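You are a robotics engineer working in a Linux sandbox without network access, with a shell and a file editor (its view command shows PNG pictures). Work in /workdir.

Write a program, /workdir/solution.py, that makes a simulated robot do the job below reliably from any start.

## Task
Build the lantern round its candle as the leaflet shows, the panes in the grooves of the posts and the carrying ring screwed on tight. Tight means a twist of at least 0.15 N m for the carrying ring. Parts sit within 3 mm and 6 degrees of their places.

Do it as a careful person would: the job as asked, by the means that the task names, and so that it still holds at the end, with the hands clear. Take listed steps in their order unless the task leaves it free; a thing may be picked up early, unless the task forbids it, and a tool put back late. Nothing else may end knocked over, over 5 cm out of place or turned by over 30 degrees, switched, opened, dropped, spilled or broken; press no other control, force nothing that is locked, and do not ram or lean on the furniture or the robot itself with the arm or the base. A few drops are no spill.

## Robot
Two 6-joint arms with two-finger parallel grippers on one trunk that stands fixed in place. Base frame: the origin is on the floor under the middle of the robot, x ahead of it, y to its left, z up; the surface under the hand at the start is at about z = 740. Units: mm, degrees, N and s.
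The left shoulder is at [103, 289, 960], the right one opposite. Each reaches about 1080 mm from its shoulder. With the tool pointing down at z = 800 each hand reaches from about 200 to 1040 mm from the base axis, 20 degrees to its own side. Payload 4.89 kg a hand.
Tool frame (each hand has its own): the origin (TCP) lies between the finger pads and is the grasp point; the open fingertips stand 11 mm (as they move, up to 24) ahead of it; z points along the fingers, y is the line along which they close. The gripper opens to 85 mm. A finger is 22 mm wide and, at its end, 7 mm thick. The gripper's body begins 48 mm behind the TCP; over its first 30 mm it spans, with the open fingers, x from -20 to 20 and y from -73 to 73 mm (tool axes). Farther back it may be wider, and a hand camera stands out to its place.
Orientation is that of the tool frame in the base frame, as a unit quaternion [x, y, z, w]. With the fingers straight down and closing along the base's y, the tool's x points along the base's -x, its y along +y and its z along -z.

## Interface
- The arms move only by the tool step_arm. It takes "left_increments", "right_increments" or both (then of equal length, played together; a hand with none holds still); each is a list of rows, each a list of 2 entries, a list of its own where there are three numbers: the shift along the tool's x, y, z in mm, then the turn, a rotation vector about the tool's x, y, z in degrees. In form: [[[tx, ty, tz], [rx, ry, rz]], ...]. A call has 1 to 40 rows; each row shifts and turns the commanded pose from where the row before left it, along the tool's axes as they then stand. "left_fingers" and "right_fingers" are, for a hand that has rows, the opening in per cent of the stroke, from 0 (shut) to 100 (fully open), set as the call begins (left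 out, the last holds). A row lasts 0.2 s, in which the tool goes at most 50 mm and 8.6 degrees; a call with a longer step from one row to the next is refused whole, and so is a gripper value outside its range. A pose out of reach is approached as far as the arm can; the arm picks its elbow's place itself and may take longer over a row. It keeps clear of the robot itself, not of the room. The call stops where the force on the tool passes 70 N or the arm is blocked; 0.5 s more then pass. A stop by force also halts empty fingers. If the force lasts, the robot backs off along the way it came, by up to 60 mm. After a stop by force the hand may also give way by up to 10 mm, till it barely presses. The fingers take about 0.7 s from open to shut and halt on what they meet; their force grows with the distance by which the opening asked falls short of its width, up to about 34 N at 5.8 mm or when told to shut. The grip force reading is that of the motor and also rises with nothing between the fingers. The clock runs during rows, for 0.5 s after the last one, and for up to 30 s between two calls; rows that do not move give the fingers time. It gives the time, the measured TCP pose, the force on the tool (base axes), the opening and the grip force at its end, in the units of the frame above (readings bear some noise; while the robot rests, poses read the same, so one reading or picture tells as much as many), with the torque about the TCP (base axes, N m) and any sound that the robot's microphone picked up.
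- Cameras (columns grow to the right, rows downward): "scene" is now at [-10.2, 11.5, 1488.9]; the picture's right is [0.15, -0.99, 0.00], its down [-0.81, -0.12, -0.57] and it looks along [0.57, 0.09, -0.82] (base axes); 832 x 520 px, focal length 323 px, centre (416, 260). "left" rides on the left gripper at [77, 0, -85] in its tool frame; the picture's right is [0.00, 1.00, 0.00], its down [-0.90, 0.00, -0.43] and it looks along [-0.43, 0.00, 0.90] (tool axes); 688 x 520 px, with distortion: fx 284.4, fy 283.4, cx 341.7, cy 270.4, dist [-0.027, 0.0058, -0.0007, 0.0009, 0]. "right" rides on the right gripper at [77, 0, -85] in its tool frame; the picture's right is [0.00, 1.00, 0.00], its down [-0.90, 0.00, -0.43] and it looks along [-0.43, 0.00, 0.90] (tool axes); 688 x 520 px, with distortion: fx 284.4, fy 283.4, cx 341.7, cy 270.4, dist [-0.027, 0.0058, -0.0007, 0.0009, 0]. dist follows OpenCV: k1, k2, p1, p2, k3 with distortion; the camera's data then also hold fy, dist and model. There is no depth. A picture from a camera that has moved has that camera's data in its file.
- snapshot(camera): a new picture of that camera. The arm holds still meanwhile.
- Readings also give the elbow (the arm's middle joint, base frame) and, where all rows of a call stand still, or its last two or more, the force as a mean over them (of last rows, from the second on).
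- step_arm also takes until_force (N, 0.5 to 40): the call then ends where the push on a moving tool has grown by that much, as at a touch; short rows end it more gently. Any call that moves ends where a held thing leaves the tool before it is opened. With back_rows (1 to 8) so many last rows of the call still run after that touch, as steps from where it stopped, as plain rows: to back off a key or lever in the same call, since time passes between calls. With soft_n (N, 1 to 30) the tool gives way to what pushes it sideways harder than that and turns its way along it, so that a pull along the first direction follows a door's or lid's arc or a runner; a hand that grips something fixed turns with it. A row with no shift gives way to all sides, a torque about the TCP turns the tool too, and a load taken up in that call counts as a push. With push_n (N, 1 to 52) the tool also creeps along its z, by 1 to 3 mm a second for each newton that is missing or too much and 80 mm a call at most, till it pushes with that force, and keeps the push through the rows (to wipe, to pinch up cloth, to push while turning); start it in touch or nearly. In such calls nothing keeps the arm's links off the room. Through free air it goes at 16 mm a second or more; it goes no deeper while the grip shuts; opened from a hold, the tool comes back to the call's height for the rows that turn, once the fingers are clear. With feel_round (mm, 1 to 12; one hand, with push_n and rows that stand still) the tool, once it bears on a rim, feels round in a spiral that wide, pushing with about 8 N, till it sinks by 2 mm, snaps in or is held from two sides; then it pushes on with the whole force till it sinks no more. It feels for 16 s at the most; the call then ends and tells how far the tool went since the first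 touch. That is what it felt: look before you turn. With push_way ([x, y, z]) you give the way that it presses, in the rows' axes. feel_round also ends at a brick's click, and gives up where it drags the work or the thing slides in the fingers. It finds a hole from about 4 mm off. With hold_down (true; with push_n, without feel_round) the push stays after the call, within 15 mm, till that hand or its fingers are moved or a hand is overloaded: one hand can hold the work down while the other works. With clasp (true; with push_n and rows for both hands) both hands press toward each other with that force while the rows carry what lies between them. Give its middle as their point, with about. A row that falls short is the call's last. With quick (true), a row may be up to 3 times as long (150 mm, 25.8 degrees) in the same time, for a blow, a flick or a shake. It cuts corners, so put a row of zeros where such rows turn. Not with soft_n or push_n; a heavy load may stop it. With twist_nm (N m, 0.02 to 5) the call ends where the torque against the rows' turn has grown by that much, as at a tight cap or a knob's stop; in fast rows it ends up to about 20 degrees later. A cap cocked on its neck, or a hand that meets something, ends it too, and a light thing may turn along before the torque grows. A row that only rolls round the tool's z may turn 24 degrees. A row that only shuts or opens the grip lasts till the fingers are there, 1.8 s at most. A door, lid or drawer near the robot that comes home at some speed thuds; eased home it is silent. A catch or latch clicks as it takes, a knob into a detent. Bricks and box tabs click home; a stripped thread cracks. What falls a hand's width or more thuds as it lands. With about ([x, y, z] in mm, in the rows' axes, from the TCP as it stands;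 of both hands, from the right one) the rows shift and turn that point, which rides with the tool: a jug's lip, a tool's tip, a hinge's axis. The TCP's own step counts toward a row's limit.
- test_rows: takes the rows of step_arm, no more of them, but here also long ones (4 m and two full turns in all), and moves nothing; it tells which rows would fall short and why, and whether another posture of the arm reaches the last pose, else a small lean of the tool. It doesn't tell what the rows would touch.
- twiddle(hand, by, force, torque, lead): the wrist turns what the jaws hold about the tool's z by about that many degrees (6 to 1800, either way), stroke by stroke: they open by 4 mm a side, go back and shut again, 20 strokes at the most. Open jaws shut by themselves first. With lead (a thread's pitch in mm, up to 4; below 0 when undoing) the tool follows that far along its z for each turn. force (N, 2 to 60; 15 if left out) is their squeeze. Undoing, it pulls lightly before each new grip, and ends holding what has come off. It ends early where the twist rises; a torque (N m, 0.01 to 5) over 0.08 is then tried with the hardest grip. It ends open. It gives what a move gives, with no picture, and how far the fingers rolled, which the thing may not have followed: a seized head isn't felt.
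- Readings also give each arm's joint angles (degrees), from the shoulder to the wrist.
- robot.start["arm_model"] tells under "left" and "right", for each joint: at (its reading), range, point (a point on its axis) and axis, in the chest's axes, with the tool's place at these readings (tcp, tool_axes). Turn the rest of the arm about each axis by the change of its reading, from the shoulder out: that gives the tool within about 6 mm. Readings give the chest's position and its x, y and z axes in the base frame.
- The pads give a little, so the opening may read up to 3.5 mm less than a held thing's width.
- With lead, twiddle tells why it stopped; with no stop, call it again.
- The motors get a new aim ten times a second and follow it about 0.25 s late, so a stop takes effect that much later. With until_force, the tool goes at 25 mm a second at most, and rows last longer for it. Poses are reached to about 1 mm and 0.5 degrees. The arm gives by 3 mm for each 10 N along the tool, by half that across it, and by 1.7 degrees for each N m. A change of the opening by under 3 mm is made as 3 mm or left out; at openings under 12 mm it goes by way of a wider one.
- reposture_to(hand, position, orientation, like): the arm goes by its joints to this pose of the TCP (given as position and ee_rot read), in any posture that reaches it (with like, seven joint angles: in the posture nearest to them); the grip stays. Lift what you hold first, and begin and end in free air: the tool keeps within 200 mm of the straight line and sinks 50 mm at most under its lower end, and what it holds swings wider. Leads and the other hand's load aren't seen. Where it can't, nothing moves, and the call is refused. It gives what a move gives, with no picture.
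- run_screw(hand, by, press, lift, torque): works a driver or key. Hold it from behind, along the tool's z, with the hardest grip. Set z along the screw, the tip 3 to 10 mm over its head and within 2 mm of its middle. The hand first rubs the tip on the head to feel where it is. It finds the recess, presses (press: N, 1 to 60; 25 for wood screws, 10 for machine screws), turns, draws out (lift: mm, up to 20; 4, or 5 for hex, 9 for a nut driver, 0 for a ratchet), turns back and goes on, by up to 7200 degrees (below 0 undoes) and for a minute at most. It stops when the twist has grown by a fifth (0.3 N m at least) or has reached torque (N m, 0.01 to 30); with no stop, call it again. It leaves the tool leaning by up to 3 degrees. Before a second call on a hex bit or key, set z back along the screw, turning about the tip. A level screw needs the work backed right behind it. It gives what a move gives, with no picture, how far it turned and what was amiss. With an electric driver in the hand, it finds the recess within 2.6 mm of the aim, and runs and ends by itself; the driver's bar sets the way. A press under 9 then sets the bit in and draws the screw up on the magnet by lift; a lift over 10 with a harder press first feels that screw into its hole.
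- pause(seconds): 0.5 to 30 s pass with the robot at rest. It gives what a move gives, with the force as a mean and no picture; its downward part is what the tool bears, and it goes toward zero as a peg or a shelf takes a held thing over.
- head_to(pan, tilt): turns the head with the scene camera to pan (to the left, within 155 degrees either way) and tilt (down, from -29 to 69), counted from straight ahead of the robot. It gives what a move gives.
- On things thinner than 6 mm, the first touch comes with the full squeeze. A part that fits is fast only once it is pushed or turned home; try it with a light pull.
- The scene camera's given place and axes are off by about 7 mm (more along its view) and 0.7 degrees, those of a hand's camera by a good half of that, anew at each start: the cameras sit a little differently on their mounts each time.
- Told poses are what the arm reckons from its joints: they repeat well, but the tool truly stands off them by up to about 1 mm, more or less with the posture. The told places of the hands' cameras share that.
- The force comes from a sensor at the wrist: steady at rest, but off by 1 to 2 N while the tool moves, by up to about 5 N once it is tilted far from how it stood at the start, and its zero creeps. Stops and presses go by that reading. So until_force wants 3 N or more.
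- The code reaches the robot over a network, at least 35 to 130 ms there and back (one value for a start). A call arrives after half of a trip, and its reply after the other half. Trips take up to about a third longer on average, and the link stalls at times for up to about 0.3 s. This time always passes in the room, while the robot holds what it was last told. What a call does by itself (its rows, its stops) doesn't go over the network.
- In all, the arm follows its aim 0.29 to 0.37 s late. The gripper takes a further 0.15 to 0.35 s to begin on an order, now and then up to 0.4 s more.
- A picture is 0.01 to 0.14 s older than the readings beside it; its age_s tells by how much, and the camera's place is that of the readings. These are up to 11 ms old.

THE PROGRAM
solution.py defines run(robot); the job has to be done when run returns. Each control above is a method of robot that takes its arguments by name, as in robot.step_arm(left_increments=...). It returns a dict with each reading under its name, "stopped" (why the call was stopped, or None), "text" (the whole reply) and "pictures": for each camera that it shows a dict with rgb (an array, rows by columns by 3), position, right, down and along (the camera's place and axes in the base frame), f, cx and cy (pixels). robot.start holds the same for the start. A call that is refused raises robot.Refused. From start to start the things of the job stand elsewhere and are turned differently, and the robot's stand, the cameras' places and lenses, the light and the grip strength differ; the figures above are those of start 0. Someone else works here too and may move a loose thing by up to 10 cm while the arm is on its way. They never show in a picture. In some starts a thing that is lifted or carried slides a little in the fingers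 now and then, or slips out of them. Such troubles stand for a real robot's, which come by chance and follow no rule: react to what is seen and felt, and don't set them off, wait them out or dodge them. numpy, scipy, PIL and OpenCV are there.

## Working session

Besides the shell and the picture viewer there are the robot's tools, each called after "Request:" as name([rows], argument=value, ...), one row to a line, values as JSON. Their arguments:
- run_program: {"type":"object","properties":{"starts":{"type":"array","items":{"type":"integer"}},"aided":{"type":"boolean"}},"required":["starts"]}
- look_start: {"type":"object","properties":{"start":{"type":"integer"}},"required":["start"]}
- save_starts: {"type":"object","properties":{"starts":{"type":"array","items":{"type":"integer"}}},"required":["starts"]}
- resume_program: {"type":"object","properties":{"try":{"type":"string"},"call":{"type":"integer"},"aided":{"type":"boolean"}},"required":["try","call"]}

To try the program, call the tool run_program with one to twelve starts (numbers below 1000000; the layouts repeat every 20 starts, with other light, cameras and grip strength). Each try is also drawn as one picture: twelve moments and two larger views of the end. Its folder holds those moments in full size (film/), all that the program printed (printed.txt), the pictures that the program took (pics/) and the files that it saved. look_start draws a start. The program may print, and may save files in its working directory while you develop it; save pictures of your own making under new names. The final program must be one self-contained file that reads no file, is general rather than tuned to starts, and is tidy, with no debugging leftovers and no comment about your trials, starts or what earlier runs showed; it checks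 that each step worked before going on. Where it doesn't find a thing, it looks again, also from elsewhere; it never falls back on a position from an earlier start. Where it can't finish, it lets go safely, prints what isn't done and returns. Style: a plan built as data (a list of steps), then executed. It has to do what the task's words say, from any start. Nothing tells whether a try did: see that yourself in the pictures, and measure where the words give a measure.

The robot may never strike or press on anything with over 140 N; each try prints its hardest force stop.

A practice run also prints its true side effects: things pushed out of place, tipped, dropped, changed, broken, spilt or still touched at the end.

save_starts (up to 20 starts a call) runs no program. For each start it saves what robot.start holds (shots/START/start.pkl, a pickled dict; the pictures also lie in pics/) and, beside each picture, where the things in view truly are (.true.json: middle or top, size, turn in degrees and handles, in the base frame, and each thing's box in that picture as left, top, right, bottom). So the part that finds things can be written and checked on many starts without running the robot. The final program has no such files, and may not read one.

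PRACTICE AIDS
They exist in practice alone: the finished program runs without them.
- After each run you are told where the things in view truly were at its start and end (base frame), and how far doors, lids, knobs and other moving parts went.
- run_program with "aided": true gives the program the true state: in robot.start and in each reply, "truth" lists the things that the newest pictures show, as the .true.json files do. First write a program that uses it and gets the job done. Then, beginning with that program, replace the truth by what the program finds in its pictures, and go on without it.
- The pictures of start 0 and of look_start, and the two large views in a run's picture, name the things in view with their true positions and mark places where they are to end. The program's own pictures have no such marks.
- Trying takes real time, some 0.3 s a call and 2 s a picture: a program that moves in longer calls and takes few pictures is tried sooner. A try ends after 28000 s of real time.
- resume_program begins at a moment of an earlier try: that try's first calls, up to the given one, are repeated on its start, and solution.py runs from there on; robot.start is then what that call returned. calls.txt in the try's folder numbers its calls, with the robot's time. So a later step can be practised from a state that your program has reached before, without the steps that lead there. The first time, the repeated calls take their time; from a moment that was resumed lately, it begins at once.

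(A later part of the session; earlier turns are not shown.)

View /workdir/runs/037_start106/film.png

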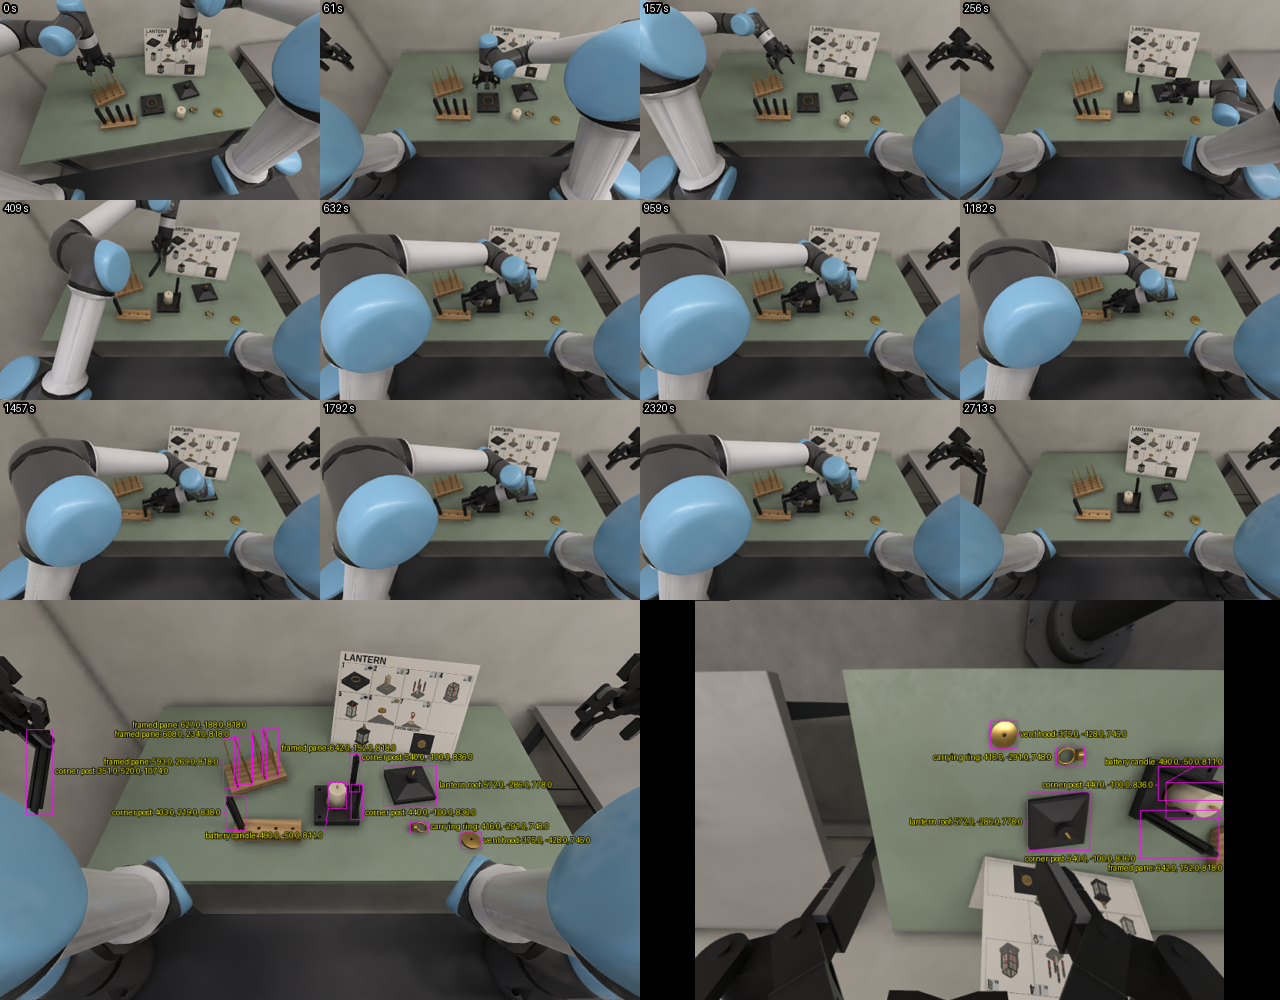

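```bash
cd /workdir; ls; wc -l src/*; cat src/f_job.py
```

```text
dev
pics
runs
shots
solution.py
src
start0
tmp
  270 src/a_geometry.py
  120 src/b_models.py
  442 src/c_vision.py
  314 src/d_motion.py
  295 src/e_bench.py
  529 src/f_job.py
 1970 total


# ---------------------------------------------------------------- the plan

@dataclass(eq=False)
class Step:
    title: str
    shape: Shape
    seat: Shape          # the part that its place is measured from
    place: np.ndarray
    screwed: bool = False


POST_PLACES = {'far right': (50, -50), 'near right': (-50, -50), 'far left': (50, 50), 'near left': (-50, 50)}
PANE_PLACES = {'right': 180, 'far': -90, 'near': 90, 'left': 0}
PLAN = [
    Step('set the candle in the ring of the base', CANDLE, BASE, shift(z=26)),
    *[Step(f'stand the {name} post in its socket', POST, BASE, shift(x, y, 14))
      for name, (x, y) in POST_PLACES.items()],
    *[Step(f'slide the {name} pane down its grooves', PANE, BASE, turn(z=spin) @ shift(0, 50, 26))
      for name, spin in PANE_PLACES.items()],
    Step('set the roof on the posts', ROOF, BASE, shift(z=166.5)),
    Step('put the vent hood over the stud', HOOD, ROOF, shift(z=58)),
    Step('screw the carrying ring on tight', RING, ROOF, shift(z=69), screwed=True),
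]
PATIENCE = 12     # troubles borne in one step
HOVER = 40.0      # how far over the rim of its place a part is carried and looked at
LIFT = 75.0       # how far a part is lifted straight from where it lay
THREAD = 4.0      # how far the ring stands over its place before it is turned
TIGHT = 0.27      # N m
# Where to aim a part, along and across the fingers' faces, try after try.
PROBES = [(0, 0), (0, 1.5), (0, -1.5), (1.5, 0), (-1.5, 0), (1.8, 1.8), (-1.8, -1.8), (1.8, -1.8), (-1.8, 1.8),
          (0, 3), (0, -3), (3.2, 0), (-3.2, 0)]


# ---------------------------------------------------------------- handling parts

@dataclass
class Carry:
    """Which arm takes which part, how, and to what pose."""
    arm: Arm
    part: Thing
    grip: Grip
    goal: np.ndarray = None

    @property
    def kind(self):
        return KINDS[self.part.shape]

    @property
    def opening(self):
        return min(STROKE, self.grip.width + self.kind.gape)

    def gaps(self, tools, lift=0.0):
        """The hand's least clearance at each tool pose: shut, open, drawn back and lifted."""
        ignore = [self.part, self.arm.other]
        gaps = self.arm.room(tools, self.grip.width, ignore=ignore)
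        for poses in (tools, tools @ shift(z=-self.kind.reach), shift(z=lift / 2) @ tools, shift(z=lift) @ tools):
            fine = gaps > 0
            gaps[fine] = np.minimum(gaps[fine], self.arm.room(poses[fine], self.opening, ignore=ignore))
        return gaps


class Hands:
    """Takes parts up, passes them from hand to hand and lowers them."""

    def __init__(self, bench):
        self.bench, self.carry, self.misses = bench, None, []

    @property
    def holding(self):
        return self.carry is not None and self.carry.arm.load is not None

    # ---- choosing how

    def takes(self, part, width=None):
        """The ways to take a part as it lies, each with its cost, the easiest first."""
        if self.holding and self.carry.part is part:
            grip = replace(self.carry.grip, pose=inverse(self.carry.arm.hold))
            return [(0, replace(self.carry, grip=grip))] if width in (None, grip.width) else []
        ways, all_grips = [], KINDS[part.shape].grips
        for arm, size in itertools.product(self.bench.arms, {width or grip.width for grip in all_grips}):
            choices = [grip for grip in all_grips if grip.width == size and (part.pose @ grip.pose)[2, 2] < 0.3]
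            tools = part.pose @ np.reshape([grip.pose for grip in choices], (-1, 4, 4))
            gaps = Carry(arm, part, Grip(UPRIGHT, size, 0)).gaps(tools, LIFT)
            costs = (np.abs(arm.posture(tools)[1]) / 4 + angle(tools[:, :3, 2], -UP)
                     + 8 * np.maximum(0, 10 - gaps) + 200 * (gaps < 2) + length(part.middle - arm.shoulder) / 4)
            for missed in [tool for other, tool in self.misses if other is arm and len(tools)]:
                costs += 200 * np.exp(-length(rotation_vector(inverse(missed) @ tools)) / 30)
            ways += [(cost + grip.cost, Carry(arm, part, grip))
                     for cost, grip, gap in zip(costs, choices, gaps) if gap > 0.5]
        return sorted(ways, key=lambda way: way[0])

    def aim(self, carry, goals, depth):
        """The cost of the best of the goals for this grip, and that goal."""
        take, puts = carry.part.pose @ carry.grip.pose, goals @ carry.grip.pose
        gaps = np.full(len(puts), -99.0)
        downward = puts[:, 2, 2] < 0.1
        gaps[downward] = carry.gaps(puts[downward], depth + HOVER)
        costs = (length(rotation_vector(inverse(take) @ puts)) / 3 + length(puts[:, :3, 3] - take[:3, 3]) / 4
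                 + np.abs(carry.arm.posture(puts)[1]) / 6 + 50 * (1 - np.abs(puts[:, 1, 1]))
                 + 8 * np.maximum(0, 10 - gaps) + np.where(gaps > 2, 0, np.inf))
        return costs.min(), goals[costs.argmin()]

    def choose(self, part, goals, depth, width=None):
        """The easiest way to take a part to one of the goals, or None."""
        best, least = None, np.inf
        for cost, carry in self.takes(part, width)[:120]:
            if cost < least:
                extra, goal = self.aim(carry, goals, depth)
                if cost + extra < least:
                    best, least = replace(carry, goal=goal), cost + extra
        return best

    # ---- taking

    def sight(self, part, pictures):
        """Measures a part anew; it has to be about where it was."""
        bench, before, holder = self.bench, part.middle, part.support
        holder_seen = holder in bench.holders.values() and bench.locate(holder, pictures)
        if not bench.locate(part, pictures):
            lost = holder if holder in bench.holders.values() and not holder_seen else part
            lost.found = False
            raise Trouble(f'the {lost.name} is not where it was seen')
        if length(part.middle - before) > 12:
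            raise Trouble(f'the {part.name} has moved')

    def approach(self, carry):
        """Looks at the part from above and from near, then stands before it with open fingers."""
        bench, arm, part, back = self.bench, carry.arm, carry.part, shift(z=-carry.kind.reach)
        near = part.pose @ carry.grip.pose @ back
        height = max(45, bench.level + 230 - near[2, 3])
        hovers = np.array([shift(z=height * share) @ near @ shift(0, aside, -extra)
                           for share, extra in ((1, 0), (0.6, 40), (0.3, 50), (0, 50), (0, 0))
                           for aside in (25, -25, 0)])
        arm.travel(hovers[np.minimum(arm.room(hovers, carry.opening, ignore=[arm.other]), 15).argmax()], carry.opening)
        above = bench.picture(arm)
        self.sight(part, [above])
        bench.review([above], part, part.support, bench.base, bench.leaflet)
        arm.travel(part.pose @ carry.grip.pose @ back, until_force=10)
        self.sight(part, [above, bench.picture(arm)])
        arm.settle(part.pose @ carry.grip.pose @ back, np.array([0, 0, 15.0]))

    def sound(self, carry):
        """Feels for the table beside a flat part, then stands so that the shut fingers will just clear it."""
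        arm, part, level = carry.arm, carry.part, self.bench.level
        if arm.feel(shift(z=-12) @ arm.aim, 3, 1.2):
            error = bottom(arm.pose @ hand_boxes(arm.opening)) - level
            part.pose = shift(z=np.clip(error, -4, 4)) @ part.pose
            arm.line(shift(z=level + error + 1.5 - bottom(arm.aim @ hand_boxes(carry.grip.width))) @ arm.aim)

    def grasp(self, carry):
        arm, part, grip = carry.arm, carry.part, carry.grip
        try:
            self.approach(carry)
            before, tool = arm.aim, part.pose @ grip.pose
            blocked = arm.feel(before @ shift(z=carry.kind.reach), 6) and length((arm.pose - tool)[:3, 3]) > 4
            if not blocked and bottom(tool @ hand_boxes(grip.width)) < self.bench.level + 6:
                self.sound(carry)
            seen = inverse(arm.pose) @ part.pose @ grip.pose
            if not blocked:
                arm.grip(0)
            if blocked or abs(arm.opening - grip.width + 0.5) > 2.5:
                arm.grip(carry.opening)
                arm.line(before)
                raise Trouble(f'the fingers do not shut on the {part.name}')
        except Trouble:
            self.misses.append((arm, part.pose @ grip.pose))
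            raise
        arm.hold = shift(seen[0, 3], 0, seen[2, 3]) @ turn(y=rotation_vector(seen)[1]) @ inverse(grip.pose)
        arm.load, arm.held_width, self.misses = part, arm.opening, []

    def take(self, carry):
        arm, part, held = carry.arm, carry.part, self.holding
        self.carry = carry
        if not held:
            self.grasp(carry)
            way = part.pose[:3, 2] * np.sign(part.pose[2, 2]) if part.support else UP
            part.support = None
            arm.line(shift(*LIFT * way) @ arm.aim, 8.0)

    def let_go(self, carry):
        arm = carry.arm
        arm.load = None
        arm.grip(carry.opening)
        arm.line(arm.aim @ shift(z=-carry.kind.reach), 12.0)

    # ---- lowering

    def measure_load(self, arm, pictures, gripped, landmarks=()):
        """Sees how the part sits in the fingers. Small changes from how it was gripped count less."""
        bench, part, play = self.bench, arm.load, KINDS[arm.load.shape].play
        others = bench.known(part)
        pose, marks = measure(pictures, part, others, play, arm.pose)
        for guess in Search(pictures, part.shape, others, bench.table).in_hand(arm.pose, gripped)[:3]:
            slid = polish(pictures, replace(part, pose=guess), others, np.multiply(play, (1, 1, 1, 1, 2, 1)), arm.pose)
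            pose, marks = slid if slid[1].merit > 1.12 * marks.merit else (pose, marks)
        part.pose = pose
        freedoms = [Freedom(part, play, arm.pose), *[Freedom(picture, (0.8, 0.1)) for picture in pictures]]
        fit(pictures, [*landmarks, part], freedoms, bench.known(), 2.0)
        was = arm.pose @ gripped
        was = shift(z=part.middle[2] - moved(was, part.shape.middle[None])[0, 2]) @ was
        before, now = moved(np.array([was, part.pose]), part.shape.points)
        change = length((now - before)[now[:, 2] < now[:, 2].min() + 5, :2]).max()
        part.pose = swept(was, part.pose, [change ** 2 / (change ** 2 + 1.8 ** 2)])[0]
        arm.hold = inverse(arm.pose) @ part.pose

    def lower(self, carry, probe, depth, proud):
        """Lowers the held part till it bears on something. If it stays too proud of its goal it is lifted again.

        Tells whether it went in.
        """
        arm, kind = carry.arm, carry.kind
        home = carry.goal @ inverse(arm.hold)
        across = unit(home[:3, 1] * (1, 1, 0))
        home = shift(*probe[0] * np.cross(UP, across) + probe[1] * across) @ home
        arm.line(shift(z=depth + HOVER) @ home, 12.0)
        if not arm.feel(shift(z=depth + 8) @ home, 4, 4.0):
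            arm.settle(shift(z=depth + 4) @ home, moved(arm.hold, carry.part.foot[None])[0])
            if not arm.feel(shift(z=-4 - min(depth, kind.mouth)) @ arm.aim, 3, 1.2):
                arm.feel(shift(z=home[2, 3] - SAG - arm.aim[2, 3]) @ arm.aim, kind.push, np.clip(depth / 6, 1, 5))
        if arm.pose[2, 3] - home[2, 3] < proud:
            return True
        arm.line(shift(z=max(10, home[2, 3] + depth + HOVER - arm.aim[2, 3])) @ arm.aim, 8.0)
        return False

    def rests(self, part, goals):
        """Where a part can be set down, the handiest first: poses, how it rests there, and the straight way in.

        A part that has to lie is laid so that it can next be stood up or taken to the goals.
        """
        for home in self.bench.homes(part):
            yield home.pose[None], home, 18
        spots, loose = (self.bench.free_spots(part)[:, None] @ spun(30)).reshape(-1, 4, 4), Thing(part.name, part.shape)
        for rest in KINDS[part.shape].rests if part.shape is not PANE else ():
            places = spots @ rest
            if rest[2, 2] < 0.9 and goals is not None:
                yield places[[bool(self.choose(replace(part, pose=place), goals, 8)) for place in places]], loose, 8
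            yield places, loose, 8
            goals = places

    def lay(self, part, goals=None):
        """Sets a part down where there is room round it, in the handiest way that can be managed."""
        bench = self.bench
        for places, home, depth in self.rests(part, goals):
            carry = len(places) and self.choose(part, (places[:, None] @ part.shape.alike).reshape(-1, 4, 4), depth)
            if carry:
                break
        else:
            raise Stuck(f'the {part.name} cannot be reached where it lies')
        arm = carry.arm
        arm.other.park()
        self.take(carry)
        gripped = arm.hold
        for probe in PROBES:
            arm.travel(shift(z=depth + HOVER) @ carry.goal @ inverse(arm.hold))
            self.measure_load(arm, [bench.picture(arm)], gripped)
            if self.lower(carry, probe, depth, 6 if home.support else 15):
                break
        else:
            raise Trouble(f'the {part.name} cannot be set down')
        self.let_go(carry)
        part.pose, part.support, part.slack = carry.goal, home.support, home.slack
        self.sight(part, [bench.picture(arm)])

    def hand_over(self, part, goals, depth):
        """Takes a part as it lies and passes it to the other hand, in a grip that suits the goals."""
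        bench = self.bench
        for _, giver in self.takes(part)[:12]:
            meeting = self.meeting(giver, goals, depth)
            if meeting:
                break
        else:
            return False
        pose, taker = meeting
        self.take(giver)
        giver.arm.travel(pose @ inverse(giver.arm.hold))
        self.measure_load(giver.arm, [bench.picture(giver.arm)], giver.arm.hold)
        part.slack = TUMBLED
        self.grasp(taker)
        self.let_go(giver)
        self.carry = taker
        return True

    def meeting(self, giver, goals, depth):
        """A pose of the part in the air where the other hand can take it, and that hand's carry; or None."""
        bench, part, count = self.bench, giver.part, 1500
        poses = nudge(np.c_[RANDOM.uniform((380, -250, 300), (680, 250, 420), (count, 3)) + bench.level * UP,
                            Rotation.random(count, 0).as_rotvec(degrees=True)]) @ shift(*-part.shape.middle)
        tools = poses @ giver.grip.pose
        poses = poses[(tools[:, 2, 2] < 0.3) & (giver.gaps(tools) > 30)]
        ways = []
        for grip in [grip for grip in giver.kind.grips if grip.cost == giver.kind.grips[0].cost]:
            taker = Carry(giver.arm.other, part, grip)
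            if clearance(grip.pose @ hand_boxes(taker.opening), giver.grip.pose @ hand_boxes(giver.opening)) < 12:
                continue
            cost, taker.goal = self.aim(taker, goals, depth)
            tools = poses @ grip.pose
            costs = (angle(tools[:, :3, 2], -UP) + np.abs(taker.arm.posture(tools)[1]) / 3
                     + length(rotation_vector(inverse(part.pose) @ poses)) / 2 + cost)
            fine = np.isfinite(costs) & (tools[:, 2, 2] < 0.3) & (taker.gaps(tools) > 30)
            ways += [(cost, pose, taker) for cost, pose in zip(costs[fine], poses[fine])]
        for _, pose, taker in sorted(ways, key=lambda way: way[0])[:100]:
            gives, takes = (np.array([pose @ carry.grip.pose @ shift(z=-back) for back in (0, carry.kind.reach + 45)])
                            for carry in (giver, taker))
            if clearance(taker.arm.body(takes, taker.opening), giver.arm.body(gives, giver.opening)).min() > 12:
                return pose, taker
        return None


# ---------------------------------------------------------------- the job

class Job:
    def __init__(self, robot):
        self.bench = Bench(robot)
        self.hands = Hands(self.bench)
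        self.placed, self.lookout = {}, None

    def seat(self, step):
        return next(thing for thing in self.bench.things if thing.shape is step.seat)

    def places(self, step):
        """Every pose in which a part fills the step's place."""
        return self.seat(step).pose @ step.place @ (spun(2) if step.screwed else step.shape.alike)

    def hover(self, carry):
        """Where a part is looked at before it goes in: over its place, and off it where it would hide the lantern."""
        across = (carry.goal @ carry.grip.pose)[:3, 1]
        aside = 0.6 * across * (across @ (carry.goal - self.bench.base.pose)[:3, 3])
        return shift(*aside + UP * (carry.kind.depth + HOVER)) @ carry.goal

    def watch(self, carry):
        """Sets the free hand where its camera sees the lantern and the part coming in, or else aside."""
        bench, worker, watcher, kind = self.bench, carry.arm, carry.arm.other, carry.kind
        put, take = carry.goal @ carry.grip.pose, carry.part.pose @ carry.grip.pose
        over = self.hover(carry) @ carry.grip.pose
        way = [over, shift(z=kind.depth + HOVER) @ put, put, put @ shift(z=-kind.reach)]
        if not worker.load:
            way += [take, take @ shift(z=-kind.reach), *swept(shift(z=60) @ take, over, [0.3, 0.6, 0.8])]
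        keep_off = grown(worker.body(np.array(way), carry.opening), 10)
        if (watcher.aim is self.lookout and watcher.room(watcher.aim[None], keep_off=keep_off)[0] > 22
                and edge_on(watcher.aim, over) < 0.15):
            return
        points = np.vstack([moved(bench.base.pose, rectangle(100, 100, z)) for z in (26, 170)]
                           + [carry.goal[:3, 3] + circle(12, kind.depth + HOVER, 8)])
        subject = [carry.part, *self.placed.values(), bench.base]
        worker.park()
        try:
            view = bench.viewpoint(watcher, points, 290, -65 * watcher.side, 45, subject, keep_off, over)
            watcher.travel(view, STROKE)
            self.lookout = watcher.aim
        except Trouble:
            watcher.park()

    def look_at_lantern(self, arm, seat):
        """Pictures from the working and the watching hand. Notes it if the lantern has clearly shifted."""
        bench, base, others = self.bench, self.bench.base, self.bench.known(seat)
        pictures = [bench.picture(each) for each in (arm, arm.other) if each is arm or each.aim is self.lookout]
        stays = agreement(pictures, seat, others)
        if stays.worst < 0.8 and bench.in_view(seat, pictures) > 0.15:
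            pose, marks = measure(pictures, seat, others, STANDING, shift(*seat.middle))
            if max(marks.worst, stays.worst) < 0.45:
                base.found = False
                raise Trouble('the lantern is not where it was seen')
            way = length(moved(pose, seat.shape.points) - moved(seat.pose, seat.shape.points)).max()
            if marks.merit > 1.2 * stays.merit and way > 1.8:
                bench.move(base, pose @ inverse(seat.pose) @ base.pose)
        return pictures

    def fetch(self, step, part):
        """Gets the part into a grip that can set it in, changing its lie or the hand if need be."""
        hands, depth = self.hands, KINDS[step.shape].depth
        goals = shift(z=THREAD) @ self.places(step)[::8] if step.screwed else self.places(step)
        for _ in range(4):
            carry = hands.choose(part, goals, depth, 7 if step.screwed else None)
            if carry:
                break
            if step.shape not in (PANE, POST, HOOD) or not hands.hand_over(part, goals, depth):
                hands.lay(part, goals)
        else:
            raise Trouble(f'no grip on the {part.name} suits its place')
        if step.screwed:
            carry.goal = goals[np.abs(carry.arm.posture(goals @ carry.grip.pose)[1] + 130).argmin()]
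        self.watch(carry)
        hands.take(carry)
        self.watch(carry)
        return carry

    def straighten(self, arm):
        """Pinches the top of each post both ways, which frees one that is wedged aslant in its socket."""
        arm.other.park()
        for spin, corner in itertools.product((0, 90), CORNERS):
            tools = self.bench.base.pose @ shift(*corner, 194) @ turn(z=spin) @ spun(180) @ DOWN
            tool = tools[np.abs(arm.posture(tools)[1]).argmin()]
            arm.travel(tool @ shift(z=-30), 44)
            if not arm.feel(tool, 5):
                arm.grip(0)
                arm.grip(44)
            arm.line(tool @ shift(z=-30))

    def set_in(self, step, carry):
        arm, seat, depth = carry.arm, self.seat(step), carry.kind.depth
        place, gripped = inverse(seat.pose) @ carry.goal, arm.hold
        for tries, probe in enumerate(PROBES[:3] + PROBES):
            if tries == 3 and step.shape in (PANE, ROOF):
                self.straighten(arm.other)
                self.watch(carry)
            arm.travel(self.hover(carry) @ inverse(arm.hold))
            self.hands.measure_load(arm, self.look_at_lantern(arm, seat), gripped, [seat])
            carry.goal = seat.pose @ place
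            if self.hands.lower(carry, probe, depth, np.clip(0.6 * depth, 2.4, 4)):
                return
        self.hands.lay(carry.part)
        raise Stuck(f'the {carry.part.name} does not go in')

    def screw(self, carry, seat):
        """Turns the ring down its thread by half turns, then tightens it. Tells whether it is tight."""
        arm, ring = carry.arm, carry.part

        def roll(degrees, pace, sink=0.0, **guard):
            shares = np.linspace(0, 1, int(abs(degrees) / pace) + 2)[1:]
            return arm.follow(np.array([arm.aim @ shift(z=sink * f) @ turn(z=degrees * f) for f in shares]), **guard)

        arm.load, ring.support, ring.slack = None, seat, TUMBLED
        seated = roll(150 - arm.posture(arm.aim)[1], 12, 1.0, twist_nm=0.08)
        for _ in range(14):
            arm.grip(48)
            roll(-180 if arm.posture(arm.aim)[1] > 0 else 0, 22)
            loose = arm.reading('moment')[2]
            arm.grip(0)
            if seated or abs(arm.opening - carry.grip.width) > 3:
                break
            seated = roll(180, 10, twist_nm=0.08)
        twists = [0, 0, 0]
        while seated and len(twists) < 28 and twists[-1] < TIGHT and np.mean(twists[-4:]) < 0.8 * TIGHT:
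            roll(3, 1.6, rest=2)
            twists.append(arm.reading('moment')[2] - loose)
        ring.pose, ring.support = arm.pose @ arm.hold, seat if seated else None
        return twists[-1] >= TIGHT or np.mean(twists[-4:]) >= 0.8 * TIGHT

    def seated(self, step, part):
        """The part as it would sit in the step's place."""
        return replace(part, pose=least_turned(self.places(step), part.pose), support=self.seat(step), slack=SEATED)

    def check(self, step, part, pictures):
        """Whether the part sits in its place: it shows there, and not much better anywhere near."""
        trial, others = self.seated(step, part), self.bench.known(part)
        there = measure(pictures, trial, others, reach=2.5)[1]
        near = measure(pictures, trial, others, TUMBLED, shift(*trial.middle))[1]
        if there.colours > 0.45 and there.outline > 0.3 and there.merit > 0.65 * near.merit:
            part.pose, part.support, part.slack = trial.pose, trial.support, trial.slack
            return True
        return False

    def do(self, step):
        self.find_lost(step)
        hands, seat = self.hands, self.seat(step)
        spare = [thing for thing in self.bench.things
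                 if thing.shape is step.shape and thing not in self.placed.values()]
        part = hands.carry.part if hands.holding else min(
            spare, key=lambda thing: (thing.support not in (None, seat), length(thing.middle - seat.middle)))
        if part.support is not seat:
            carry = self.fetch(step, part)
            self.set_in(step, carry)
        elif step.screwed:
            carry = hands.choose(part, part.pose[None], 0, 7)
            if carry is None:
                raise Stuck(f'the {part.name} cannot be reached')
            hands.grasp(carry)
        else:
            self.placed[step] = part
            return
        try:
            tight = not step.screwed or self.screw(carry, seat)
        finally:
            hands.let_go(carry)
        if not self.check(step, part, self.look_at_lantern(carry.arm, seat)):
            part.found = part.support is seat
            raise Trouble(f'the {part.name} is not seen in its place')
        if not tight:
            raise Trouble(f'the {part.name} is not tight')
        self.placed[step] = part

    def find_lost(self, step):
        """Finds whatever has been dropped or moved. A part may turn up in its place."""
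        bench = self.bench
        for thing in bench.things:
            if not thing.found and thing is not bench.leaflet:
                hints = [self.seated(step, thing)] if thing.shape is step.shape else []
                bench.wary = True
                try:
                    bench.hunt(thing, hints)
                finally:
                    bench.wary = False
                if hints and step.screwed and length(thing.middle - hints[0].middle) < THREAD + 2:
                    thing.support = self.seat(step)

    def persist(self, action, *arguments):
        """Tries an action till it works or the patience is used up; tells whether it worked."""
        patience = PATIENCE
        while patience > 0:
            try:
                action(*arguments)
                return True
            except Trouble as trouble:
                print(f'Trouble: {trouble}')
                patience -= trouble.weight
                for arm in self.bench.arms:
                    arm.rise()
        return False

    def stand_down(self):
        """Sets down what is still held and takes the hands out of the way."""
        if self.hands.holding:
            self.persist(self.hands.lay, self.hands.carry.part)
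        for arm in self.bench.arms:
            arm.aim = arm.pose
            self.persist(arm.park)


def run(robot):
    job = Job(robot)
    if job.persist(job.bench.survey):
        for step in PLAN:
            if not job.persist(job.do, step):
                break
    job.stand_down()
    undone = [step.title for step in PLAN if step not in job.placed]
    print('Not done: ' + '; '.join(undone) if undone else 'The lantern is built.')
```

```bash
cd /workdir; cat src/d_motion.py
```

```text
# ---------------------------------------------------------------- the arms

STROKE = 85.0
CAMERA = shift(77, 0, -85) @ turn(y=-25.5) @ turn(z=90)
UPPER_ARM, FOREARM, WRIST_OFFSET, WRIST_LINK, HAND_LENGTH = 425.0, 392.2, 134.0, 99.7, 242.0
LITTER = 190.0    # the most that a lost part may stand over the table
SAG = 34.0        # how far a carried part may slide down in the fingers
PARKING = [(400, 520, 1120), (330, 700, 1120), (130, 720, 1150)]
STILL = [[0.0, 0.0, 0.0], [0.0, 0.0, 0.0]]


def fingertip(opening):
    """How far the fingertips stand ahead of the TCP."""
    return np.sqrt(57.0 ** 2 - (opening / 2 - 5.5) ** 2) - 33.0


def hand_boxes(opening):
    """The gripper in the tool frame; the last box is its camera."""
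    inner, tip = opening / 2, fingertip(opening)
    knuckle = np.array([0, inner + 19, tip - 47])
    pivot = np.array([0, 50 + opening / 12, -66 - opening / 4])
    finger = np.array([box((-11, 11), (inner, inner + 7.5), (tip - 38, tip)),
                       box((-14, 14), (inner + 2, inner + 15), (tip - 52, tip - 29)),
                       beam(knuckle, pivot, np.array([1.0, 0, 0]), 25, 39)])
    return np.array([*finger, *turn(z=180) @ finger, centred(40, 84, (-80, -54)), centred(76, 84, (-145, -72)),
                     box((-58, -30), (-19, 19), (-128, -81)), box((30, 102), (-23, 23), (-130, -70))])


def edge_on(watcher, worker):
    """From 0 up: how much too flatly one hand's camera sees the plane between the other's fingers."""
    return np.maximum(0, 0.6 - np.abs(unit((watcher @ CAMERA - worker)[..., :3, 3]) @ worker[:3, 1]))


def swept(start, end, fractions, extra_turns=0):
    """Poses between two tool poses; the roll round the tool may take the long way."""
    relative = inverse(start) @ end
    lean = unit(np.cross(UP, relative[:3, 2])) * angle(UP, relative[:3, 2])
    roll = heading((turn(*-lean) @ relative)[:3, 0]) + 360 * extra_turns
    poses = np.array([start @ turn(*lean * f) @ turn(z=roll * f) for f in fractions])
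    poses[:, :3, 3] = start[:3, 3] + np.outer(fractions, end[:3, 3] - start[:3, 3])
    return poses


def eased(rows):
    """Fractions of a move that takes at least so many rows, gentle at both ends."""
    count = int(np.ceil(rows)) + 2
    paces = np.minimum(3, np.minimum(np.arange(1, count + 1), np.arange(count, 0, -1)))
    return np.cumsum(paces) / paces.sum()


class Arm:
    def __init__(self, bench, name):
        self.bench, self.name, self.camera = bench, name, Camera()
        self.side = 1 if name == 'left' else -1
        model = bench.robot.start['arm_model'][name]
        self.shoulder = np.add(model['point'][0], bench.readings['chest position'])
        self.parking = np.array([shift(x, y * self.side, z) @ DOWN for x, y, z in PARKING])
        self.aim = self.pose
        self.load = self.hold = self.held_width = None

    def reading(self, key):
        return np.array(self.bench.readings[f'{self.name}_{key}'], float)

    @property
    def pose(self):
        pose = shift(*self.reading('position'))
        pose[:3, :3] = Rotation.from_quat(self.reading('ee_rot')).as_matrix()
        return self.camera.offset @ pose

    @property
    def opening(self):
        return float(np.clip(self.reading('opening'), 0, STROKE))

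    @property
    def other(self):
        return next(arm for arm in self.bench.arms if arm is not self)

    def posture(self, poses):
        """For tool poses: whether each is within easy reach, the last joint, the links' boxes."""
        x, z = poses[..., :3, 0], poses[..., :3, 2]
        wrist = poses[..., :3, 3] - HAND_LENGTH * z
        out = wrist - self.shoulder
        radius = np.maximum(length(out[..., :2]), WRIST_OFFSET)
        swing = np.arctan2(out[..., 1], out[..., 0]) + self.side * np.arcsin(WRIST_OFFSET / radius)
        ahead = np.stack([np.cos(swing), np.sin(swing), 0 * swing], -1)
        normal = np.cross(UP, ahead)
        inward = -self.side * normal
        link = unit(np.cross(z, normal))
        bend = wrist - WRIST_LINK * link
        far, high = ((bend - self.shoulder) * ahead).sum(-1), bend[..., 2] - self.shoulder[2]
        fold = np.arccos(np.clip((far ** 2 + high ** 2 - UPPER_ARM ** 2 - FOREARM ** 2)
                                 / (2 * UPPER_ARM * FOREARM), -1, 1))
        lift = np.arctan2(far, high) - np.arctan2(FOREARM * np.sin(fold), UPPER_ARM + FOREARM * np.cos(fold))
        droop = np.degrees(lift + fold - np.arctan2(-link[..., 2], (link * ahead).sum(-1)))
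        roll = np.degrees(np.arctan2((np.cross(x, link) * z).sum(-1), -(x * link).sum(-1)))
        easy = ((radius > 230) & (self.side * np.degrees(swing) > -55) & (np.degrees(lift) < 70)
                & (np.abs(np.degrees(fold) - 90) < 64) & (np.abs(droop - 105) < 115)
                & (np.abs((z * normal).sum(-1)) < 0.9) & (np.abs(roll) < 170))
        elbow = self.shoulder + UPPER_ARM * (np.sin(lift)[..., None] * ahead + np.cos(lift)[..., None] * UP)
        links = [beam(self.shoulder + 138 * inward, elbow + 138 * inward, normal, 120),
                 beam(elbow - 70 * inward, elbow + 210 * inward, ahead, 125),
                 beam(elbow + 7 * inward, bend - 127 * inward, normal, 100),
                 beam(bend - 185 * inward, bend, link, 90),
                 beam(bend - 60 * link, wrist, normal, 86),
                 beam(wrist - 60 * z, wrist + 100 * z, link, 80)]
        return easy, roll, grown(np.stack(links, -3), 8)

    def body(self, poses, opening=None, load=None):
        """Boxes round the arm and hand at these tool poses, and round a load, also as it would hang lower."""
        hand = hand_boxes(self.opening if opening is None else opening)
        boxes = [self.posture(poses)[2], poses[..., None, :, :] @ hand]
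        if load is not None:
            boxes += [shift(z=-sag) @ poses[..., None, :, :] @ load for sag in (0, SAG)]
        return np.concatenate(boxes, -3)

    def room(self, poses, opening=None, load=None, ignore=(), keep_off=()):
        """The clearance of the arm at each pose; -99 out of reach."""
        easy = self.posture(poses)[0]
        gaps = np.full(len(poses), -99.0)
        if easy.any():
            movers = self.body(poses[easy], opening, load)
            fixed = np.vstack([self.bench.obstacles(self, ignore), np.reshape(keep_off, (-1, 4, 4))])
            gaps[easy] = np.concatenate([clearance(movers[k:k + 200], fixed) for k in range(0, len(movers), 200)])
        return gaps

    def carried(self):
        """The boxes of the held part in the tool frame."""
        return self.hold @ self.load.shape.boxes if self.load else None

    # ---- moving

    def play(self, path, opening=None, rest=0, **guard):
        """Plays tool poses as rows; tells why they were stopped, if they were."""
        steps = inverse(np.array([self.aim, *path[:-1]])) @ path
        rows = [[step[:3, 3].tolist(), rotation_vector(step).tolist()] for step in steps] + [STILL] * rest
        if opening is not None:
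            guard[f'{self.name}_fingers'] = float(np.clip(100 * opening / STROKE, 0, 100))
        for first in range(0, len(rows), 40):
            reply = self.bench.call('step_arm', **{f'{self.name}_increments': rows[first:first + 40]}, **guard)
            if reply['stopped'] or 'out of reach' in reply['text']:
                return reply['stopped'] or 'its aim is out of reach'
        return None

    def follow(self, path, opening=None, rest=0, **guard):
        """Moves along tool poses; tells whether the guard ended the move."""
        self.check_load()
        begin, stopped = self.aim, self.play(path, opening, rest, **guard)
        felt = bool(stopped and guard and 'out of reach' not in stopped)
        self.aim = self.nearest(begin, path[-1]) if felt else self.pose if stopped else path[-1]
        if not stopped and not guard and length(self.reading('wrist_force')) > 25:
            self.retrace(begin, path)
            stopped = 'it pressed on something'
        if not stopped and self.astray() > 1:
            self.play(self.aim[None], rest=3)
        astray = self.astray()
        if astray > 1:
            self.aim = self.pose
        self.check_load(stopped)
        if stopped and not felt or not stopped and astray > 3:
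            raise Trouble(f'the {self.name} arm was stopped: {stopped or "it fell short"}')
        return felt

    def astray(self):
        """How far the tool is off its aim; up to 1 is usual."""
        error = inverse(self.aim) @ self.pose
        return max(length(error[:3, 3]) / 3.5, length(rotation_vector(error)) / 2)

    def retrace(self, begin, path):
        """Backs along the path to well before where the tool is held up."""
        back = np.array([*path[::-1], begin])
        reached = length(back[:, :3, 3] - self.pose[:3, 3]).argmin()
        far = reached + np.argmax(np.append(length(back[reached:-1, :3, 3] - self.pose[:3, 3]) > 25, True))
        self.aim = self.pose if self.play(back[:far + 1]) else back[far]

    def nearest(self, begin, end):
        """Where the aim stays on a straight move that was ended early."""
        way = end[:3, 3] - begin[:3, 3]
        if length(rotation_vector(inverse(begin) @ end)) > 2:
            return self.pose
        done = (self.pose[:3, 3] - begin[:3, 3]) @ way / max(way @ way, 1e-9)
        return swept(begin, end, [done])[0]

    def check_load(self, stopped=None):
        if self.load is None:
            return
        self.load.pose = self.pose @ self.hold
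        if 'left the tool' in (stopped or '') or self.opening < self.held_width - 3:
            lost, self.load, self.aim = self.load, None, self.pose
            lost.found = False
            raise Trouble(f'the {lost.name} slipped out of the fingers')

    def leg(self, start, end, pace):
        """A straight move at pace mm a row, rolling the way that the last joint allows."""
        for extra_turns in (0, 1, -1):
            coarse = swept(start, end, np.linspace(0, 1, 9), extra_turns)
            if np.abs(np.diff(self.posture(coarse)[1])).max() < 120:
                break
        turned = length(rotation_vector(inverse(coarse[:-1]) @ coarse[1:])).sum()
        rows = max(length(end[:3, 3] - start[:3, 3]) / pace, turned / 8.0)
        return swept(start, end, eased(rows), extra_turns)

    def line(self, goal, pace=15.0, opening=None, rest=0):
        self.follow(self.leg(self.aim, goal, pace), opening, rest)

    def feel(self, goal, force, pace=3.0):
        """Moves straight toward goal till the push grows by force; tells whether it did."""
        rows = int(length(goal[:3, 3] - self.aim[:3, 3]) / pace) + 1
        return self.follow(swept(self.aim, goal, np.arange(1, rows + 1) / rows), until_force=force)

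    def grip(self, opening):
        self.follow(self.aim[None], opening)

    def route(self, goal, opening=None):
        """The shortest clear way to goal among straight ones with a few corners.

        Near the ends each piece of the arm may be as close to each obstacle as it is there.
        """
        load, opening, fixed = self.carried(), max(self.opening, opening or 0), self.bench.obstacles(self)
        ends = self.body(np.array([self.aim, goal]), opening, load)
        snug = np.minimum(separations(ends, fixed), 8) - 1
        strained = not self.posture(self.aim)[0]

        def clear(poses):
            boxes = self.body(poses, opening, load)
            away = np.maximum(length(boxes[:, None, :, :3, 3] - ends[:, :, :3, 3]) - 60, 0)
            return ((self.posture(poses)[0] | strained & (away[:, 0].max(1) == 0)).all()
                    and (separations(boxes, fixed) >= np.minimum(16, (snug + away[..., None] / 6).min(1))).all())

        for stops in detours(self.aim, goal) if snug[1].min() > -5 and self.posture(goal)[0] else ():
            path = np.vstack([self.leg(a, b, 25.0 if self.load else 40.0)
                              for a, b in itertools.pairwise([self.aim, *stops, goal])])
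            if clear(path[2::5]) and clear(path) and clear(
                    np.array([swept(a, b, [0.5])[0] for a, b in itertools.pairwise(path)])):
                return path
        raise Trouble(f'the {self.name} arm finds no clear way')

    def travel(self, goal, opening=None, **guard):
        """Goes to goal round all that is known; the other arm makes way if need be."""
        try:
            path = self.route(goal, opening)
        except Trouble:
            self.other.park(self.body(swept(self.aim, goal, np.linspace(0, 1, 6))))
            path = self.route(goal, opening)
        if self.follow(path, opening, rest=1, **guard):
            self.line(self.aim @ shift(z=-20))
            raise Trouble(f'the {self.name} hand met something')
        self.aim = swept(self.aim, self.pose, [0.25])[0]
        if length(self.aim[:3, 3] - goal[:3, 3]) > 1.5:
            self.line(goal, rest=1)

    def settle(self, goal, spot):
        """Goes to goal and trims the aim till the spot of the tool frame stands where it should."""
        self.line(goal, 8.0)
        for _ in range(3):
            error = (moved(goal, spot[None]) - moved(self.pose, spot[None]))[0]
            if np.abs(error[:2]).max() < 0.55:
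                break
            self.follow((shift(*error) @ self.aim)[None])

    def rise(self):
        """Lifts the hand, feeling its way, till it is above all that may lie on the table."""
        boxes = [*self.aim @ hand_boxes(self.opening), *(self.load.boxes if self.load else ())]
        lift = self.bench.level + LITTER + 15 - bottom(boxes)
        if lift > 5:
            ways = np.vstack([UP, circle(0.25, 1, 8), circle(0.6, 1, 8)])
            paths = np.array([[shift(*lift * share * way) @ self.aim for share in (0.15, 0.3, 0.5, 0.75, 1)]
                              for way in ways])
            gaps = self.room(paths.reshape(-1, 4, 4), load=self.carried()).reshape(len(ways), -1).min(1)
            with suppress(Trouble):
                self.feel(paths[np.minimum(gaps, 3).argmax(), -1], 12, 5.0)

    def park(self, keep_off=(), second=False):
        """Goes to the first of its waiting places that is clear; the other arm goes first if it is in the way."""
        room = self.room(self.parking, STROKE, self.carried(), keep_off=keep_off)
        there = length((self.parking - self.aim)[:, :3, 3]) < 5
        best, opening = (np.minimum(room, 30) + 5 * there).argmax(), None if self.load else STROKE
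        if there[best]:
            return
        try:
            path = self.route(self.parking[best], opening)
        except Trouble:
            if second:
                raise
            self.other.park(second=True)
            path = self.route(self.parking[best], opening)
        self.follow(path, opening)


def detours(start, goal):
    """Lists of corner poses between start and goal, the short and low ones first."""
    def at_height(pose, z):
        return [shift(z=z - pose[2, 3]) @ pose] if z > pose[2, 3] + 5 else []

    def cost(stops):
        points = np.array([pose[:3, 3] for pose in (start, *stops, goal)])
        return length(np.diff(points, axis=0)).sum() + 25 * len(stops)

    def beside(pose):
        return shift(*RANDOM.normal(0, 25, 2), RANDOM.uniform(0, 40)) @ pose if RANDOM.random() < 0.4 else pose

    heights = sorted({start[2, 3] + rise for rise in (0, 25, 60, 110, 170, 250, 340)}
                     | {goal[2, 3] + rise for rise in (0, 25, 60, 110)})
    ways = [[]] + [at_height(start, z) + at_height(goal, z) for z in heights]
    for z in RANDOM.choice(heights, 300):
        corner = (start, goal)[RANDOM.integers(2)].copy()
        mix = RANDOM.uniform(-0.1, 1.1)
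        corner[:2, 3] = mix * start[:2, 3] + (1 - mix) * goal[:2, 3] + RANDOM.normal(0, 80, 2)
        corner[2, 3] = z
        first, last = beside(start), beside(goal)
        stops = [first, *at_height(first, z), *[corner] * (RANDOM.random() < 0.7), *at_height(last, z), last]
        ways.append([stop for stop in stops if stop is not start and stop is not goal])
    return sorted(ways, key=cost)
```

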